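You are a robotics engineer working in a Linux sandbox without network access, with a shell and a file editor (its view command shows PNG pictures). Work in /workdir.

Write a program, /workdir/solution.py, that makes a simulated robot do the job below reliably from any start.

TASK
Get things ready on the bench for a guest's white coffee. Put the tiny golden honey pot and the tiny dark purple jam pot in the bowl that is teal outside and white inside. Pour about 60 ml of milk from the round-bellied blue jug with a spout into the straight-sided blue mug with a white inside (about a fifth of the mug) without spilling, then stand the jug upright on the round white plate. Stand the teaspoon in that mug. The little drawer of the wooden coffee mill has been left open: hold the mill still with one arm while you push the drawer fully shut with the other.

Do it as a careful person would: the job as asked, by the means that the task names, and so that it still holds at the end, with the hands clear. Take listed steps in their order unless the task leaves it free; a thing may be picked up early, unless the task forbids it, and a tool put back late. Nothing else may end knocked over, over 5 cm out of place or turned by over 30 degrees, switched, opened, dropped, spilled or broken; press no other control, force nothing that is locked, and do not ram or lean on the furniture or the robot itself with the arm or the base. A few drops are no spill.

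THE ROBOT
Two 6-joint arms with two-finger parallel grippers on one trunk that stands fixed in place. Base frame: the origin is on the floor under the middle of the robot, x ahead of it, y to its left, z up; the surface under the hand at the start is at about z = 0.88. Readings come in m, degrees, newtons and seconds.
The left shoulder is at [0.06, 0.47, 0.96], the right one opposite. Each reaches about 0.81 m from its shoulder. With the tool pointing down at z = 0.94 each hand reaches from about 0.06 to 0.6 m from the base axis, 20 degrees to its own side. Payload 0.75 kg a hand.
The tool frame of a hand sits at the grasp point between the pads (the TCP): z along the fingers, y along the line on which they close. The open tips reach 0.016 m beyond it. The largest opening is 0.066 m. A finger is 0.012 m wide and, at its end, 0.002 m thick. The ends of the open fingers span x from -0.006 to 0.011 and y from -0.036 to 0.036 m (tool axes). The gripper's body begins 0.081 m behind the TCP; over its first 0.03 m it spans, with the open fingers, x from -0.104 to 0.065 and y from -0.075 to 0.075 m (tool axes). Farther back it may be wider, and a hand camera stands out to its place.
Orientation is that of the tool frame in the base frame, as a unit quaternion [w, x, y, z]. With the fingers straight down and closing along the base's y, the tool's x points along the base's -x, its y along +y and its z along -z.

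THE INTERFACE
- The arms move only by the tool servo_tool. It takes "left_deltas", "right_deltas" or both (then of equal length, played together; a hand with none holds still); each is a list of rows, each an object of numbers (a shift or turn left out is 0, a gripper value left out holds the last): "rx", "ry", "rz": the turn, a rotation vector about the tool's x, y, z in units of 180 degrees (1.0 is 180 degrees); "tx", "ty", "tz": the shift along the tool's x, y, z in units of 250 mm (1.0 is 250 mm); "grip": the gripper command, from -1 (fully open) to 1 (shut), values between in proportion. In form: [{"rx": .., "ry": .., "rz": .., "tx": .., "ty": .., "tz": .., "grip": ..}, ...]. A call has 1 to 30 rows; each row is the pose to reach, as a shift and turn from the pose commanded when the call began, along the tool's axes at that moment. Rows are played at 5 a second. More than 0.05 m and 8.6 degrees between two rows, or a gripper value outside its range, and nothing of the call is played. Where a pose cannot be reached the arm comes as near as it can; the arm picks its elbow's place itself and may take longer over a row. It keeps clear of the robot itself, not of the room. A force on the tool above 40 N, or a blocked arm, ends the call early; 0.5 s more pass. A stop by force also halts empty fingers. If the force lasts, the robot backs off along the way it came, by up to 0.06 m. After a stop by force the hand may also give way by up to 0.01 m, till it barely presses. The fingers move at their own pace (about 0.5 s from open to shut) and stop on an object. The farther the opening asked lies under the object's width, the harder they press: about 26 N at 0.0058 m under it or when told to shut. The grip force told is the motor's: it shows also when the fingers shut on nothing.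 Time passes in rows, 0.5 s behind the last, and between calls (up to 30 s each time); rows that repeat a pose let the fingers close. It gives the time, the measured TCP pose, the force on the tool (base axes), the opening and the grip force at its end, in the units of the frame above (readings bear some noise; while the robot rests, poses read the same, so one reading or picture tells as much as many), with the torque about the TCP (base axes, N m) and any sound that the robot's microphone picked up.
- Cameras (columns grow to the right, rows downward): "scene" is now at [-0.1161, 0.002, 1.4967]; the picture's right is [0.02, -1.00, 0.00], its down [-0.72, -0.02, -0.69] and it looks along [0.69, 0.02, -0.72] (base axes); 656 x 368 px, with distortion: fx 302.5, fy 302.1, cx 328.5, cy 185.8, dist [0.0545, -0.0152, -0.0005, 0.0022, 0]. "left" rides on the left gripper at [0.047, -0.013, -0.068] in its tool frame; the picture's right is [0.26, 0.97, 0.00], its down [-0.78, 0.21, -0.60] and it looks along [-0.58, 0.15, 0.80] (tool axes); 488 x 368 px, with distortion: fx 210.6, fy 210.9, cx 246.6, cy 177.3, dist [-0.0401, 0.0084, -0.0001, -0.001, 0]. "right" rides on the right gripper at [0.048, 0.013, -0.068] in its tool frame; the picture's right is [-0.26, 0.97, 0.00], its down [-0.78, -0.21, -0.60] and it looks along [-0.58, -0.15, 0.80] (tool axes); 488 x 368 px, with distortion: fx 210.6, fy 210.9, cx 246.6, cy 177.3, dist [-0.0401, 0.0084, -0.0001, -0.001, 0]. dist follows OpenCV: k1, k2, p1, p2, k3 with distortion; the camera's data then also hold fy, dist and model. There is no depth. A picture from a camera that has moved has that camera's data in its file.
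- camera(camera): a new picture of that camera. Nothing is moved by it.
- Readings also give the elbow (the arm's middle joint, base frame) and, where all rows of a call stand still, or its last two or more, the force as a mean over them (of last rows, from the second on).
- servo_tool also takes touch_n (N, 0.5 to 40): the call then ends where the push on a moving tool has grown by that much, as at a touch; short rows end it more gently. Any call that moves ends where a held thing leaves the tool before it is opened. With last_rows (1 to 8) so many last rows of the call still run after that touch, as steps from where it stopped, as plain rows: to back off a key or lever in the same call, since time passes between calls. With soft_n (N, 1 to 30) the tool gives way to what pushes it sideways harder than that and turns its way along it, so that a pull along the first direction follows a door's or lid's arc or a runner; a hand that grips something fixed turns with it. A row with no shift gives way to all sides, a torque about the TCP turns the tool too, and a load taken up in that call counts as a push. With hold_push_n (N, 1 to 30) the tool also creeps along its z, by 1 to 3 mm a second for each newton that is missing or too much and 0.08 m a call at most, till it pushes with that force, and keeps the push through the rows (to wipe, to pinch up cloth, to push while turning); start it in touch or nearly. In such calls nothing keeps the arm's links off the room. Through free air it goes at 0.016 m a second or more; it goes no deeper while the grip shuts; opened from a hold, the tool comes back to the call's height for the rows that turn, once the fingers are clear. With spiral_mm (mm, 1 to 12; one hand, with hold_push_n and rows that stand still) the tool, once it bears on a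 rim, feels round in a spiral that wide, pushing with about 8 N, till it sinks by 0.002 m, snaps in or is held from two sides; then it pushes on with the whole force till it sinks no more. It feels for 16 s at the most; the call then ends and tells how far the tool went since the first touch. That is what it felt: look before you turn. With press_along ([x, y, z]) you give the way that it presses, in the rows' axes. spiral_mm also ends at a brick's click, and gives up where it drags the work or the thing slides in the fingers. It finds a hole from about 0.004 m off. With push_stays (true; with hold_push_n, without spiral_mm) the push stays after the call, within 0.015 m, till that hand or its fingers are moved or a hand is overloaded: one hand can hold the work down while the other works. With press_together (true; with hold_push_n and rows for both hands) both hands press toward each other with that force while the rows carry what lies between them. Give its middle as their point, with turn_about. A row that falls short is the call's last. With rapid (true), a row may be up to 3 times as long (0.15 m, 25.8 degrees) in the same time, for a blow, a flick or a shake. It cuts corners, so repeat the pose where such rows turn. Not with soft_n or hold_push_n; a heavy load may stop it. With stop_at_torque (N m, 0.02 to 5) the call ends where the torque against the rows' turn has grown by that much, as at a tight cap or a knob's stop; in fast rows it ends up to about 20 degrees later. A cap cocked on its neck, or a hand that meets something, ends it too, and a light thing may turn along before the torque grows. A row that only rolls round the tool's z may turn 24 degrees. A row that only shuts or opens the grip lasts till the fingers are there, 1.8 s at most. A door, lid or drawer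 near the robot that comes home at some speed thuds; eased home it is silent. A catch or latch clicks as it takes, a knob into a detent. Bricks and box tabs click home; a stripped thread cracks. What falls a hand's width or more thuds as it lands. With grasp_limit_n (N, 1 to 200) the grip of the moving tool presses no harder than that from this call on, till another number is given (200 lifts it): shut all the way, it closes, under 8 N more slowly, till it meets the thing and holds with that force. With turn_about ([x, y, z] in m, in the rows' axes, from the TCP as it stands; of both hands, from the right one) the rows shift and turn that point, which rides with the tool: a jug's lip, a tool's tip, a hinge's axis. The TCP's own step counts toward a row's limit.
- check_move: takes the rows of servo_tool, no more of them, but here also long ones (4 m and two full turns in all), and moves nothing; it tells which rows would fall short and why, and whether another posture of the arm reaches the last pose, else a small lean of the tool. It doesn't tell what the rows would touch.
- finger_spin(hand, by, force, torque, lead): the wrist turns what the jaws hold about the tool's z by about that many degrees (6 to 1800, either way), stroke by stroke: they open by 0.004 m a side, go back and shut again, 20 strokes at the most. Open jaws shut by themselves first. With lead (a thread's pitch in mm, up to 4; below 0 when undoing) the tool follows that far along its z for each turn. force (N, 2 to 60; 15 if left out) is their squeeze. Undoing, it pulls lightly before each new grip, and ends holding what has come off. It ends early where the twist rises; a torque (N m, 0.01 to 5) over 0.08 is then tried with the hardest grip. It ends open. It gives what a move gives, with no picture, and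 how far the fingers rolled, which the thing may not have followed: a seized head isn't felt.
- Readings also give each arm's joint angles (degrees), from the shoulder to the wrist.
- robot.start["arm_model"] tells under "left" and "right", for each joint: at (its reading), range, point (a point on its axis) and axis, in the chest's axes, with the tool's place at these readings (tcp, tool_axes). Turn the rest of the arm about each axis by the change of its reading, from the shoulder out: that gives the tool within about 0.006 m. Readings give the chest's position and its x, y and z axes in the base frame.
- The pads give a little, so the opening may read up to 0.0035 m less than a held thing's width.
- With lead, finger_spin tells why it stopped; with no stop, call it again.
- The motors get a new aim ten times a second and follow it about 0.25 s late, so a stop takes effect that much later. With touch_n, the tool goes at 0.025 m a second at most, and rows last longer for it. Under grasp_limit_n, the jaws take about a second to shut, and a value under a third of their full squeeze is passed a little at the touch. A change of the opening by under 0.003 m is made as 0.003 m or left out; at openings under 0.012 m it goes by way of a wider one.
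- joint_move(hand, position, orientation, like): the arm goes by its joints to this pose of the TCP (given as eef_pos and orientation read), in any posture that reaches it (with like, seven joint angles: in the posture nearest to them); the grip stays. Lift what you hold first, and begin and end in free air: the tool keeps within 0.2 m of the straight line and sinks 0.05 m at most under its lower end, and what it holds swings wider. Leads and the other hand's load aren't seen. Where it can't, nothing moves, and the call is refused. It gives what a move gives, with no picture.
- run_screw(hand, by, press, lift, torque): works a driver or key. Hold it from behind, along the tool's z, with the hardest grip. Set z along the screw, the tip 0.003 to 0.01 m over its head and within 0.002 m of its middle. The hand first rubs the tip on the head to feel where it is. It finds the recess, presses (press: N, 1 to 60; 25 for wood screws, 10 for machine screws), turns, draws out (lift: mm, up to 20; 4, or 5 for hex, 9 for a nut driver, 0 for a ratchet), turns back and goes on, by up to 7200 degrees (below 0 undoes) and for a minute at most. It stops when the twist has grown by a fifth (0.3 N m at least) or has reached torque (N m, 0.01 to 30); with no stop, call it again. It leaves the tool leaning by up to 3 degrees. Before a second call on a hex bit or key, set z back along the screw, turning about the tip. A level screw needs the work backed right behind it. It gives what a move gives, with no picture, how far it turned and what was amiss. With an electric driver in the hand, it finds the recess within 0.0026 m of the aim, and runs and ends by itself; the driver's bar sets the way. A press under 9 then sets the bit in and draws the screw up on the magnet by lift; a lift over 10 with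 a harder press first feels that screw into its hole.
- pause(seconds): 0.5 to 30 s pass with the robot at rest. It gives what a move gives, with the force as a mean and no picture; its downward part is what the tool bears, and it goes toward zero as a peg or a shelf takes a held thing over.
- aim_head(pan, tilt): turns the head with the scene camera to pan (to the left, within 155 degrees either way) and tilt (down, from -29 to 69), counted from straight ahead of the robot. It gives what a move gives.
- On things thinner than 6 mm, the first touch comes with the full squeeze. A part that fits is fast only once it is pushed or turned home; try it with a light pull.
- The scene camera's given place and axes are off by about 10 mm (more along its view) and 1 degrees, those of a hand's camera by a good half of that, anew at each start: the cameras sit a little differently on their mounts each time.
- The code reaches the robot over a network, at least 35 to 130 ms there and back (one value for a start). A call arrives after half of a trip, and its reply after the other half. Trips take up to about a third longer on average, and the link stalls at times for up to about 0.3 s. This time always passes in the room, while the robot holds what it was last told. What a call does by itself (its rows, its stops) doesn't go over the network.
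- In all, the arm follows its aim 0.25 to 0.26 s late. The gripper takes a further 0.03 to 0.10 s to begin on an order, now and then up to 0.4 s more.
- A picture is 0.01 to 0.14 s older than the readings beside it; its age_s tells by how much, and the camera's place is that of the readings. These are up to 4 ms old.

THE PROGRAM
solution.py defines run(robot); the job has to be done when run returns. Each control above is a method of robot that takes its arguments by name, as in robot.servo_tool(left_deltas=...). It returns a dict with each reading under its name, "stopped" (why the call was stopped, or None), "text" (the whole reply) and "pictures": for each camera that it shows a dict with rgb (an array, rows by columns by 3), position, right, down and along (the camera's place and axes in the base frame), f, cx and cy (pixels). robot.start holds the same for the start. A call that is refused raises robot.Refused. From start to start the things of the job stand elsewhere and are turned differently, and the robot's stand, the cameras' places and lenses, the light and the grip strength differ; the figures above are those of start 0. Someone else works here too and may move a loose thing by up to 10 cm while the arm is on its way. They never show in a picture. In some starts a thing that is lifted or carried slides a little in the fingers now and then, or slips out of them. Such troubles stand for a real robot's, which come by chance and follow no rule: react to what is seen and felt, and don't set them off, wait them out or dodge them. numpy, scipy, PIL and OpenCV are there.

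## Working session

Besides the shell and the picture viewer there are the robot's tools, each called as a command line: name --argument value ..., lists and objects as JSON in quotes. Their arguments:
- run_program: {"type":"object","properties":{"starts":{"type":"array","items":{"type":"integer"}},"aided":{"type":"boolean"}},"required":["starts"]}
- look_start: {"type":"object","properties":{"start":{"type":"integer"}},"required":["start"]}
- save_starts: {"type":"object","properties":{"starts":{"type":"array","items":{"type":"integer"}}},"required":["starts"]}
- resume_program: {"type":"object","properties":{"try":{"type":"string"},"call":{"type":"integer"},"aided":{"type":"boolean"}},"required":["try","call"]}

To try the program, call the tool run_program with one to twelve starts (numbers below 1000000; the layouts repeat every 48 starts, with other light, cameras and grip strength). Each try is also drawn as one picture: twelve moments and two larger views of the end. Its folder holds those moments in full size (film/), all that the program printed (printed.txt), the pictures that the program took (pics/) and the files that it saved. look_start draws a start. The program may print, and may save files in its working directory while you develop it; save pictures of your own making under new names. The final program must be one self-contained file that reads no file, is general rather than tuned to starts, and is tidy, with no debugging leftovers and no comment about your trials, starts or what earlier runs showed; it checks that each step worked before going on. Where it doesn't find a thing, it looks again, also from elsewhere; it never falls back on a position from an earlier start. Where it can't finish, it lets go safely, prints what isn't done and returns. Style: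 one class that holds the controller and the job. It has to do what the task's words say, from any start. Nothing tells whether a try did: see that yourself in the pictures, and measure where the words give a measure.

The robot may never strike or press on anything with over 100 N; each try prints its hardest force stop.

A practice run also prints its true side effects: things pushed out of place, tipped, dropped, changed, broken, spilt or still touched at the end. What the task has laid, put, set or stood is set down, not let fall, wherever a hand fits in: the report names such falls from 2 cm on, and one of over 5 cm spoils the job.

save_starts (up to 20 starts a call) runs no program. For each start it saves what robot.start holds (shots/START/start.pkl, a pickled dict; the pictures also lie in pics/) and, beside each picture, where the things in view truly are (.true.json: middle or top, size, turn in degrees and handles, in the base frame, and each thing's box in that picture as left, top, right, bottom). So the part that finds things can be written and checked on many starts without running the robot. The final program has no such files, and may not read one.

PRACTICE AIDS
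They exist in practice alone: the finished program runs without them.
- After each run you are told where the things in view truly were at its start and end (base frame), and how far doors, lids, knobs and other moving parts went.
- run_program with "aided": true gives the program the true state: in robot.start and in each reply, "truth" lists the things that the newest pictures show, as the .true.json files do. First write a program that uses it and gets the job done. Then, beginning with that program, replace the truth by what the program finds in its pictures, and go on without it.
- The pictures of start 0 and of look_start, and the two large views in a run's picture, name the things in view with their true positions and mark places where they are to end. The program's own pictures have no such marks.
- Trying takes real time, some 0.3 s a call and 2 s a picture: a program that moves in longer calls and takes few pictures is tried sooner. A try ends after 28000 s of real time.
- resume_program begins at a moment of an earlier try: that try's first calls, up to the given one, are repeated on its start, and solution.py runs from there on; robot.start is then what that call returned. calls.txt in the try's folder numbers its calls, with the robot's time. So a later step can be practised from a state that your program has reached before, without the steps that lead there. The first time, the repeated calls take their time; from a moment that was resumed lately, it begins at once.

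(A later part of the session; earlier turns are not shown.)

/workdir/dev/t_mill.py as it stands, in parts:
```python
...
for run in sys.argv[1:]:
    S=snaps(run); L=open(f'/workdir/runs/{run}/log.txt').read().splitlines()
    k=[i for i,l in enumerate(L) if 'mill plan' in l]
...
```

```bash
cd /workdir; grep -H "TROUBLE" runs/0{37,43,44,48,51,52}_*/log.txt | sed 's/runs\///; s/\/log.txt//' | awk '{k=$1; $1="";$2="";$3=""; c[k" "$0]++} END{for(x in c) print x, c[x]}' | sort | cut -c1-140; awk 'length>120 {print FNR": "$0}' solution.py
```

```text
037_start201:    the mill is not where it was 4
037_start203:    the honey is not where it was 4
037_start203:    the jam is not where it was 4
037_start203:    the mill is not where it was 4
037_start203:    the mug is not where it was 4
037_start205:    the mill is not between the fingers 1
037_start207:    the right arm was stopped in row 1 (right hand): the held thing left the tool 1
037_start207:    the right arm was stopped in row 3 (right hand): the held thing left the tool 1
037_start210:    the spoon is not between the fingers 1
043_start201:    the mill is not where it was 1
043_start203:    the mill is not where it was 1
043_start215:    the jam is not where it was 1
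043_start216:    the honey is not where it was 1
043_start217:    the honey is not where it was 1
043_start217:    the left arm was stopped in row 7 (left hand): the held thing left the tool 1
043_start219:    the jam is not where it was 1
044_start222:    the honey is not where it was 1
044_start223:    the honey is not where it was 1
044_start225:    no hand has room to move the jug 8
044_start225:    no hand has room to move the spoon 4
044_start225:    the jug has swung down in the fingers 1
044_start230:    the handles of the jug and the drawer are hooked into each other 12
044_start230:    the honey is not where it was 1
044_start233:    the jam is not where it was 1
048_start138:    the honey is not where it was 1
048_start138:    the jug has slid in the fingers 2
048_start138:    the right arm has no free way 3
048_start138:    the right arm was stopped in row 1 (right hand): the force on the tool passed its limit at 40 N (the readings are from afte
048_start138:    the right arm was stopped in row 3 (right hand): the force on the tool passed its limit at 40 N (the readings are from afte
048_start138:    the right arm was stopped in row 6 (right hand): the force on the tool passed its limit at 40 N (the readings are from afte
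048_start138:    there is no room to set the jug down 24
048_start215:    the spoon is not where it was 2
048_start225:    the jam is not where it was 1
048_start235:    the left arm was stopped in row 12 (left hand): the held thing left the tool 1
048_start235:    the spoon is not between the fingers 3
048_start235:    the spoon is not where it was 3
048_start237:    the mill is not where it was 1
051_start240:    the jug has slid in the fingers 2
051_start242:    the jam is not where it was 1
051_start244:    the honey is not where it was 1
051_start245:    no hand has room to move the spoon 4
051_start245:    the jug has slid in the fingers 4
051_start245:    there is no room to set the jug down 1
051_start246:    the spoon is not where it was 1
051_start247:    the handles of the jug and the drawer are hooked into each other 12
051_start249:    the honey is not where it was 1
052_start250:    the jug has slid in the fingers 1
052_start250:    there is no room to set the jug down 5
052_start257:    the jam is not where it was 1
377:         sharp = cv2.morphologyEx(ramp(sharp, 0.03, 0.07), cv2.MORPH_CLOSE, cv2.getStructuringElement(cv2.MORPH_ELLIPSE, (13, 13)))
470:                         cv2.circle(hidden, tuple(map(int, pixel)), int(view.lens["f"] * (1.15 * radius + 0.003) / depth), 1, -1)
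590:         push = np.stack([((self.project(view, points + step * 1e-5) - here) * normals).sum(1) for step in np.eye(3)], 1) / 1e-5
640:         """Move the state from the prior to the marks and on to the edges; gives its covariance and how well things fit."""
799:         return places[self.distance(places * (1, 1, 0) + (0, 0, BENCH + 0.012), self.others(name), clutter=False) > 0.008]
806:             fit = max((attempt(place, angle, 0.008 + 0.4 * thing.blob[2] * MM) for angle in angles), key=lambda f: f.merit)
856:         centres = [moved(tool @ own, carried[:, :3]), moved(tool, balls[:, :3]), moved(elbow, along * (0, 0, FOREARM)), upper]
978:             extra[:, :2, 3] += (SHOULDER[hand] - extra[:, :3, 3])[:, :2] * self.random.random((count, 1)) * 0.1 * scatter
1012:         usual = np.where(rising, (-0.22, 0.15, 0, -0.22, -0.22, -0.22), (0.22, 0.5 + 3.5 * lever, 0.8, 0.22, 0.22, 0.22))
1126:         The jug tips no more than it does at the ends, and goes gently, in short stretches with its hold felt after each.
1204:         """Follow the jug if the fingers or their camera tell that it has moved in them; break off if it has moved far."""
1493:         merits = np.where(gaps > 0, self.merit("right", poses, gaps / 2) - 0.1 * apart(poses, goal)[0] - 0.005 * strokes, -1)
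1501:         """The merit and pose of the left hand that keeps off the jug's stations and sees past the first into the mug."""
1541:         wall = np.stack(np.broadcast_arrays(MUG_RADIUS * np.cos(around), MUG_RADIUS * np.sin(around), heights[:, None]), -1)
1674:         return shift(y=-DRAWER_FRONT - gap) @ fingertips(along, 0.061, heading, lean - steeper * ramp(gap, 0, 0.08), roll)
```

```bash
cd /workdir; ls; ls dev dev/src; wc -l dev/src/*; awk 'length>120 {print FILENAME": "FNR": "length}' dev/src/*.py
```

```text
dev
pics
runs
shots
solution.py
start0
dev:
boxcal.py
boxcal2.py
build.py
col0.py
col1.pkl
col1.py
crops.py
dbg.py
e1.py
e2.py
e3.py
e_tmp.py
ed.py
err.py
fake.py
fing.py
first.pkl
fit1.py
fit2.pkl
fit2.py
fric.py
j1.txt
j2.txt
kin.py
lg.py
m.py
mkres.py
ov_001_left.jpg
ov_002_right.jpg
ov_003_scene.jpg
ov_004_left.jpg
ov_005_right.jpg
ov_006_scene.jpg
ov_007_right.jpg
ov_008_scene.jpg
ov_009_right.jpg
ov_010_scene.jpg
ov_011_left.jpg
ov_012_right.jpg
p1.py
p2.py
poses.pkl
rec.py
replay.py
shapes0.py
sheet.py
sheet0.png
sheet1.png
sheet2.png
sheet3.png
snap.py
sol.py
sol_044.py
sp.pkl
sp2.png
sp30.png
spoonviews.pkl
src
src_old_012
src_old_015
src_old_016
src_old_020
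src_old_021
src_old_044
src_old_048
t_creep.py
t_expo.py
t_f.py
t_find.py
t_first.py
t_g.py
t_gain.py
t_h.py
t_held.py
t_held2.py
t_held3.py
t_held4.py
t_job.py
t_jug.py
t_level.py
t_level2.py
t_link.py
t_look.py
t_m.py
t_milk.py
t_mill.py
t_mill2.py
t_mv.py
t_n.py
t_near.py
t_p.py
t_pd.py
t_q3.py
t_q4.py
t_r.py
t_refit.py
t_refit2.py
t_roll.py
t_s.py
t_seen.py
t_slid.py
t_slide.py
t_slides.py
t_sp.py
t_sp2.py
t_sp3.py
t_x.py
tf.txt
v.png
v1.png
vis.py
x_back.py
x_g.py
x_gather.py
x_go.py
x_handle.py
x_handle2.py
x_margin.py
x_mill.py
x_pour.py
x_slip.py
x_sp.py
x_swing.py
x_swing2.py
x_up.py
x_wall.py

dev/src:
a_head.py
b_state.py
c_vision.py
d_motion.py
e_handling.py
f_job.py
   215 dev/src/a_head.py
   134 dev/src/b_state.py
   500 dev/src/c_vision.py
   314 dev/src/d_motion.py
   241 dev/src/e_handling.py
   490 dev/src/f_job.py
  1894 total
dev/src/c_vision.py: 28: 130
dev/src/c_vision.py: 121: 128
dev/src/c_vision.py: 241: 127
dev/src/c_vision.py: 292: 123
dev/src/c_vision.py: 453: 122
dev/src/c_vision.py: 460: 123
dev/src/c_vision.py: 463: 147
dev/src/d_motion.py: 12: 126
dev/src/d_motion.py: 135: 121
dev/src/d_motion.py: 169: 121
dev/src/d_motion.py: 264: 126
dev/src/d_motion.py: 284: 121
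dev/src/e_handling.py: 49: 122
dev/src/e_handling.py: 152: 146
dev/src/f_job.py: 105: 125
dev/src/f_job.py: 106: 155
dev/src/f_job.py: 114: 121
dev/src/f_job.py: 155: 124
dev/src/f_job.py: 232: 126
dev/src/f_job.py: 292: 122
dev/src/f_job.py: 347: 145
dev/src/f_job.py: 374: 179
```

```bash
cd /workdir/dev; cat build.py; cat src/a_head.py src/b_state.py
```

```text
import sys,glob,re
# build.py [experiment.py|final] -> solution.py ; always writes dev/sol.py (importable, with debug)
src=''.join(open(f).read() for f in sorted(glob.glob('/workdir/dev/src/*.py')))
dbg=open('/workdir/dev/dbg.py').read()
open('/workdir/dev/sol.py','w').write(src+dbg)
if len(sys.argv)>1:
    if sys.argv[1]=='final': out=''.join(l for l in src.splitlines(True) if not l.strip().startswith('self.debug('))
    else: out=src+dbg+(open(sys.argv[1]).read() if sys.argv[1]!='debug' else '')
    open('/workdir/solution.py','w').write(out); compile(out,'solution.py','exec')
"""Get the bench ready for a guest's white coffee with a two-armed robot.

Every thing of the job is a small 3-D model. Its outline is fitted to the pictures, and one
Kalman filter holds the things' poses together with the errors of the cameras and the arms.
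Grasps and paths are chosen by inverse kinematics and a clearance check on those models.
Lengths are in metres and angles in radians unless a name or a comment says otherwise.
"""
from itertools import product
from types import SimpleNamespace as Record

import cv2
import numpy as np
from scipy.sparse.csgraph import dijkstra
from scipy.spatial.transform import Rotation

MM = 0.001
DEG = np.pi / 180
BENCH = 0.88
HANDS = ("left", "right")

# The arms. Joint angles are kept in the right arm's sense of turning.
SHOULDER = {"left": np.array([0.06, 0.47, 0.96]), "right": np.array([0.06, -0.47, 0.96])}
SENSE = {"left": np.array([-1, 1, 1, -1, 1, -1]), "right": np.ones(6)}
UPPER_ARM, ELBOW_SET, FOREARM, HAND = 0.30585, 11.23 * DEG, 0.3, 0.2
JOINT_LOW = np.array([-170, -100, 18, -168, 12, -171]) * DEG
JOINT_HIGH = np.array([170, 67, 172, 168, 123, 171]) * DEG
OPEN = 0.066
TIP = np.array([0.0025, 0.0, 0.016])

# Balls (x, y, z, radius in mm, tool frame) that cover a finger from its pad, and the hand;
# radii of balls along the forearm from the elbow, and along the upper arm.
FINGER_BALLS = np.array([[2.5, 1, 11, 5], [2.5, 3, 1, 7], [2, 6, -14, 10], [2, 10, -34, 15],
                         [0, 13, -60, 22]]) * MM
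HAND_BALLS = np.array([[0, y, -103, 27] for y in (-52, -26, 0, 26, 52)]
                      + [[47, 0, -76, 26], [42, 0, -102, 24], [-82, 0, -108, 30], [-45, 0, -110, 22],
                         [0, 0, -140, 38], [0, 0, -172, 36], [0, 0, -200, 42]]) * MM
LINK_RADII = np.array([60, 50, 40, 32, 32, 38, 35, 35, 40, 55]) * MM

# The jug's outer radius over its height and the middle line of its handle (mm); measures of the things.
JUG_WALL = [(25, 0), (30, 8), (33.4, 20), (36.7, 33), (36.5, 46), (33.2, 60), (30.6, 70),
            (28.8, 80), (29.6, 90), (30.6, 100)]
JUG_HANDLE = [(26, 0, 87), (52, 0, 89), (68, 0, 79), (71.4, 0, 62), (59.4, 0, 41.5), (35.5, 0, 24)]
JUG_LIP, JUG_LOOP, JUG_TOE = np.array([[-0.039, 0.0, 0.1], [0.048, 0.0, 0.05], [-0.026, 0.0, 0.0]])
MUG_RADIUS, MUG_FLOOR, MUG_RIM = 0.0333, 0.006, 0.088
HOPPER_RADIUS, HOPPER_RIM = 0.053, 0.165
MILL_CORNER, MILL_LID, DRAWER_FRONT, DRAWER_TRAVEL = 0.084, 0.104, 0.063, 0.076
BOWL_FLOOR, PLATE_FLOOR = 0.009, 0.005
SPOON_TIP = np.array([0.0227, 0.0, 0.0104])
MILK_ML = 60
REST_TILT = 36 * DEG
ROOM = 0.014
HANDLE_WIDTH = 0.016
PRIED = 0.0007


def ramp(x, zero, one):
    return np.clip((x - zero) / (one - zero), 0, 1)


def shift(x=0.0, y=0.0, z=0.0):
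    """Pose (or array of poses) that only shifts."""
    x, y, z = np.broadcast_arrays(x, y, z)
    pose = np.tile(np.eye(4), x.shape + (1, 1))
    pose[..., 0, 3], pose[..., 1, 3], pose[..., 2, 3] = x, y, z
    return pose


def turn(axis, angle):
    """Pose (or array of poses) that only turns, about "x", "y" or "z"."""
    i, j = {"x": (1, 2), "y": (2, 0), "z": (0, 1)}[axis]
    pose = np.tile(np.eye(4), np.shape(angle) + (1, 1))
    pose[..., i, i] = pose[..., j, j] = np.cos(angle)
    pose[..., j, i] = np.sin(angle)
    pose[..., i, j] = -np.sin(angle)
    return pose


def nudge(vector):
    """Pose from a shift and a rotation vector."""
    pose = np.eye(4)
    pose[:3, :3] = cv2.Rodrigues(np.array(vector[3:6], float))[0]
    pose[:3, 3] = vector[:3]
    return pose


def pointing(heading, lean, roll=0.0):
    """Tool that leans from straight down toward a heading; it closes level at roll 0 and pi."""
    return turn("z", heading) @ turn("y", np.pi - np.asarray(lean)) @ turn("z", roll)


def fingertips(x, z, heading, lean, roll):
    """Tool that points so, with the middle of its fingertips at x and z."""
    return shift(x, 0.0, z) @ pointing(heading, lean, roll) @ shift(*-TIP)


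def moved(pose, points):
    return points @ np.swapaxes(pose[..., :3, :3], -1, -2) + pose[..., None, :3, 3]


def heading_of(pose):
    return np.arctan2(pose[..., 1, 0] - pose[..., 0, 1], pose[..., 0, 0] + pose[..., 1, 1])


def apart(a, b):
    """Distance and angle between poses."""
    cosine = (np.einsum("...ij,...ij->...", a[..., :3, :3], b[..., :3, :3]) - 1) / 2
    return np.linalg.norm(a[..., :3, 3] - b[..., :3, 3], axis=-1), np.arccos(np.clip(cosine, -1, 1))


def tilt_of(pose):
    return np.arccos(np.clip(pose[2, 2], -1, 1))


def grid(*axes):
    """All combinations of the axes' values, as one flat array for each axis."""
    return np.array(list(product(*axes)), float).T


def ring(radius, z, count=32):
    angle = np.arange(count) * 2 * np.pi / count
    return np.c_[radius * np.cos(angle), radius * np.sin(angle), np.full(count, z)]


def lathe(colour, rings):
    return [(colour, np.r_[low, high]) for low, high in zip(rings, rings[1:])]


def block(colour, xs, ys, zs):
    return [(colour, np.array(list(product(xs, ys, zs)), float))]


def tube(colour, path, radius):
    ball = np.r_[ring(0.7, -0.7, 8), ring(1, 0, 8), ring(0.7, 0.7, 8), [[0, 0, 1], [0, 0, -1]]]
    return lathe(colour, [ball * radius + point for point in path])


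def thing_models():
    """The things of the job, in mm, with their feet at z = 0.

    pieces: convex, coloured point sets in drawing order ("any" hides and has no colour).
    solids: upright rounded boxes (x, y, half x, half y, rounding, bottom, top, wall if hollow).
    balls: balls (x, y, z, radius) that cover the thing while it is carried.
    blob: colour, height and radius of the patch by which the thing is first spotted.
    turns: how many headings to try; a handle, the spoon's bowl and the crank point along x.
    """
    def rings(wall):
        return [ring(*point) for point in wall]

    def pot(colour):
        return Record(
            pieces=lathe(colour, rings([(18.1, 1), (19.6, 32)]))
            + lathe("any", rings([(20.5, 32), (20.5, 40.5)])) + [("white", ring(19.3, 41))],
            solids=[(0, 0, 0, 0, 21, 0, 41)], balls=[(0, 0, 14, 23), (0, 0, 28, 23)],
            blob=("white", 41, 19), turns=1)

    jug = rings(JUG_WALL)
    for points in jug:
        side = np.arctan2(points[:, 1], -points[:, 0])
        points[:, 0] -= 8.5 * np.exp(-(side / 0.33) ** 2) * ramp(points[:, 2], 70, 100) ** 2
    mug_handle = [(38, 0, 73), (60, 0, 72), (68.3, 0, 64), (69, 0, 36.5), (61, 0, 25), (40, 0, 18)]
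    drawer_handle = [(-20, -60, 50), (-20, -80, 50), (-13, -88, 50), (13, -88, 50), (20, -80, 50),
                     (20, -60, 50)]
    models = {
        "plate": Record(
            pieces=[("white", ring(110.2, 18, 48))],
            solids=[(0, 0, 0, 0, 110, 0, 22)], blob=("white", 18, 110), turns=1),
        "bowl": Record(
            pieces=lathe("teal", rings([(30, 0), (49, 12), (59, 28), (66.7, 45), (72, 62)]))
            + [("white", ring(69.5, 62))],
            solids=[(0, 0, 0, 0, 73, 40, 63, 11), (0, 0, 0, 0, 66, 22, 40, 15), (0, 0, 0, 0, 55, 0, 22, 13)],
            blob=("white", 62, 70), turns=1),
        "mug": Record(
            pieces=tube("blue", mug_handle, (4.6, 5.5, 4.6))
            + lathe("blue", rings([(34, 0), (37.6, 6), (38.6, 87.5)])) + [("white", ring(35.2, 87.5))],
            solids=[(0, 0, 0, 0, 39, 0, 88, 4), (55, 0, 15, 0, 6, 14, 78)],
            blob=("white", 88, 35), turns=24),
        "jug": Record(
            pieces=tube("blue", JUG_HANDLE, (3.8, 6.5, 3.8)) + lathe("blue", jug)
            + [("any", ring(25, 100))],
            solids=[(0, 0, 0, 0, 37, 0, 64), (-4, 0, 4, 0, 31, 64, 100), (50, 0, 19, 0, 7, 20, 94)],
            balls=[(0, 0, 21, 33), (0, 0, 40, 37), (0, 0, 62, 32), (0, 0, 85, 33), (56, 0, 74, 21), (50, 0, 44, 20)],
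            blob=("blue", 55, 45), turns=24),
        "mill": Record(
            pieces=block("wood", (-74, 74), (-74, 74), (0, 10))
            + block("wood", (-59.3, 59.3), (-59.3, 59.3), (10, 99))
            + block("wood", (-66.5, 66.5), (-66.5, 66.5), (99, 108.3))
            + lathe("any", rings([(16, 112), (42.7, 129), (53.5, 165)])) + [("gold", ring(53.5, 165))]
            + tube("any", [(0, 60, 110), (0, 60, 180), (0, 0, 188), (0, 0, 198), (85, 0, 198)], 7)
            + tube("any", [(85, 0, 210), (85, 0, 238)], 13),
            solids=[(0, 0, 75, 75, 0, 0, 11), (0, 0, 60, 60, 0, 0, 99), (0, 0, 67, 67, 0, 99, 109),
                    (0, 60, 0, 0, 7, 109, 190), (0, 30, 0, 30, 7, 178, 194), (0, 0, 0, 0, 9, 109, 206),
                    (42, 0, 42, 0, 8, 191, 205), (85, 0, 0, 0, 14, 200, 255),
                    (0, 0, 0, 0, 54, 150, 165, 4), (0, 0, 0, 0, 49, 125, 150, 5)],
            blob=("wood", 60, 80), turns=24),
        "drawer": Record(
            pieces=block("wood", (-43.9, 43.9), (-57.5, 0), (21.7, 72.3))
            + tube("any", drawer_handle, 4),
            solids=[(0, -29, 44, 29, 0, 21, 73), (0, -75, 21, 14, 4, 45, 55)], blob=None, turns=1),
        "honey": pot("gold"),
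        "jam": pot("purple"),
        "spoon": Record(
            pieces=[("steel", np.array([[-116.4, -4.4, 3], [-116.4, 4.4, 3], [-22, -2.1, 13], [-22, 2.1, 13]])),
                    ("steel", ring(1, 10.4) * (22.7, 14, 1))],
            solids=[(-46, 0, 58, 0, 13, 0, 14)],
            balls=[(7, 0, 8, 16), (-8, 0, 8, 15)] + [(x, 0, 8, 8) for x in range(-30, -115, -14)],
            blob=("steel", 10, 16), turns=48),
    }
    for name, model in models.items():
        model.sure = 0.3
        model.pieces = [(colour, points * MM) for colour, points in model.pieces]
        model.solids = np.array([(solid + (0,))[:8] for solid in model.solids]) * MM
        model.balls = np.array(getattr(model, "balls", [])) * MM
    return models


class CoffeeJob:
    """The controller and the job."""

    def __init__(self, robot):
        self.robot = robot
        self.now = robot.start
        self.random = np.random.default_rng(0)
        self.things = thing_models()
        self.clutter = None
        self.bench_front = np.inf
        self.gain = {}
        self.bench_colour = {}
        self.mount = {}
        self.last_view = {}
        self.uncalibrated = set(HANDS)
        self.doubted = set()
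        self.missed = {}
        self.troubled = False
        self.command = {}
        self.opening = {hand: OPEN for hand in HANDS}
        self.holds = {}
        self.rising = {hand: np.ones(6, bool) for hand in HANDS}
        self.trim = {hand: np.zeros((2, 6)) for hand in HANDS}
        self.stretched = 43 * DEG
        self.poured = Record(ml=0.0, last=0.0, tilt=46 * DEG)

        def spread(shift_mm, turn_deg):
            return np.r_[np.broadcast_to(shift_mm, 3) * MM, np.broadcast_to(turn_deg, 3) * DEG]

        blocks = {"scene": spread((6, 6, 12), 0.8)}
        for hand in HANDS:
            blocks[hand] = spread((4.5, 4.5, 7), 0.5)
            blocks[hand + " base"] = spread(2.5, 0.5)
            blocks[hand + " joints"] = np.array([0.8, 0.7, 0.8, 2.5, 1.8, 1.5]) * DEG
        for name, thing in self.things.items():
            blocks[name] = spread(1, 1)
            thing.pose, thing.holder = None, None
        self.slot = {name: np.arange(6 * i, 6 * i + 6) for i, name in enumerate(blocks)}
        self.state = np.zeros(6 * len(blocks))
        self.covariance = np.diag(np.concatenate(list(blocks.values())) ** 2)

    # ------------------------------------------------------------------ kinematics and state

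    def joints(self, hand):
        return np.delete(self.now[hand + "_joint angles"], 2) * DEG * SENSE[hand]

    def width(self, hand):
        return self.now[hand + "_width"]

    @staticmethod
    def links(base, q):
        """Elbow frame and tool pose of an arm that stands on a base pose."""
        elbow = base @ turn("z", q[..., 0]) @ turn("y", q[..., 1] + ELBOW_SET) @ shift(z=UPPER_ARM)
        elbow = elbow @ turn("y", q[..., 2] - ELBOW_SET)
        wrist = elbow @ shift(z=FOREARM) @ turn("z", q[..., 3]) @ turn("y", q[..., 4])
        return elbow, wrist @ turn("z", q[..., 5]) @ shift(z=HAND)

    def read_tool(self, hand, q):
        """Tool pose as the robot itself reckons it."""
        return self.links(shift(*SHOULDER[hand]), q)[1]

    def base(self, hand):
        return shift(*SHOULDER[hand]) @ nudge(self.state[self.slot[hand + " base"]])

    def tool(self, hand, q=None):
        """True tool pose at the joint readings q, by the calibration so far."""
        q = self.joints(hand) if q is None else q
        return self.links(self.base(hand), q + self.state[self.slot[hand + " joints"]])[1]

    def solve(self, hand, poses):
        """Joint readings that give true tool poses; NaN where the arm doesn't reach."""
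        local = np.linalg.inv(self.base(hand)) @ poses
        x, y, z = np.moveaxis((local @ shift(z=-HAND))[..., :3, 3], -1, 0)
        square = x * x + y * y + z * z
        bend = np.arccos(np.clip((square - UPPER_ARM ** 2 - FOREARM ** 2) / (2 * UPPER_ARM * FOREARM), -1, 1))
        lift = np.arctan2(np.hypot(x, y), z) - np.arctan2(FOREARM * np.sin(bend), UPPER_ARM + FOREARM * np.cos(bend))
        waist = np.arctan2(y, x)
        wrist = turn("y", -lift - bend) @ turn("z", -waist) @ local
        q = np.stack([waist, lift - ELBOW_SET, bend + ELBOW_SET,
                      np.arctan2(wrist[..., 1, 2], wrist[..., 0, 2]),
                      np.arccos(np.clip(wrist[..., 2, 2], -1, 1)),
                      np.arctan2(wrist[..., 2, 1], -wrist[..., 2, 0])], -1)
        q = q - self.state[self.slot[hand + " joints"]]
        return np.where(((q > JOINT_LOW) & (q < JOINT_HIGH)).all(-1, keepdims=True), q, np.nan)

    def known(self):
        return [name for name, thing in self.things.items()
                if thing.pose is not None and self.things.get(thing.holder, thing).pose is not None]

    def own_pose(self, name):
        """A thing's pose in the frame of what holds it: the room, a hand or another thing."""
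        return self.things[name].pose @ nudge(self.state[self.slot[name]])

    def frame(self, holder):
        return np.eye(4) if holder is None else self.tool(holder) if holder in HANDS else self.pose(holder)

    def pose(self, name):
        return self.frame(self.things[name].holder) @ self.own_pose(name)

    def held(self, hand):
        return next((name for name in self.known() if self.things[name].holder == hand), None)

    def assume(self, name, pose, shift_mm, turn_deg, holder=None):
        """Start a thing's estimate anew, with these spreads along and about its own axes."""
        self.things[name].pose, self.things[name].holder = pose, holder
        slot = self.slot[name]
        self.state[slot] = self.covariance[slot] = self.covariance[:, slot] = 0
        self.loosen(name, shift_mm, turn_deg)

    def forget(self, name):
        self.things[name].pose = self.things[name].holder = None

    def loosen(self, name, shift_mm, turn_deg):
        spread = np.r_[np.broadcast_to(shift_mm, 3) * MM, np.broadcast_to(turn_deg, 3) * DEG]
        self.covariance[self.slot[name], self.slot[name]] += spread ** 2 + 1e-12

    def sensitivity(self, pose_of, names):
        """How a pose shifts and turns in the room with the named blocks of the state."""
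        back = np.linalg.inv(pose_of())
        result = np.zeros((6, len(self.state)))
        for i in np.concatenate([self.slot[name] for name in names]):
            self.state[i] += 1e-6
            step = pose_of() @ back
            self.state[i] -= 1e-6
            result[:, i] = np.r_[step[:3, 3], step[2, 1], step[0, 2], step[1, 0]] / 1e-6
        return result

    def blocks_of(self, name):
        """The blocks of the state on which the pose of a camera or a thing depends."""
        holder = name if name in HANDS else self.things[name].holder if name in self.things else None
        if holder in HANDS:
            return [name, holder + " base", holder + " joints"]
        return [name] if holder is None else [name, holder]
```

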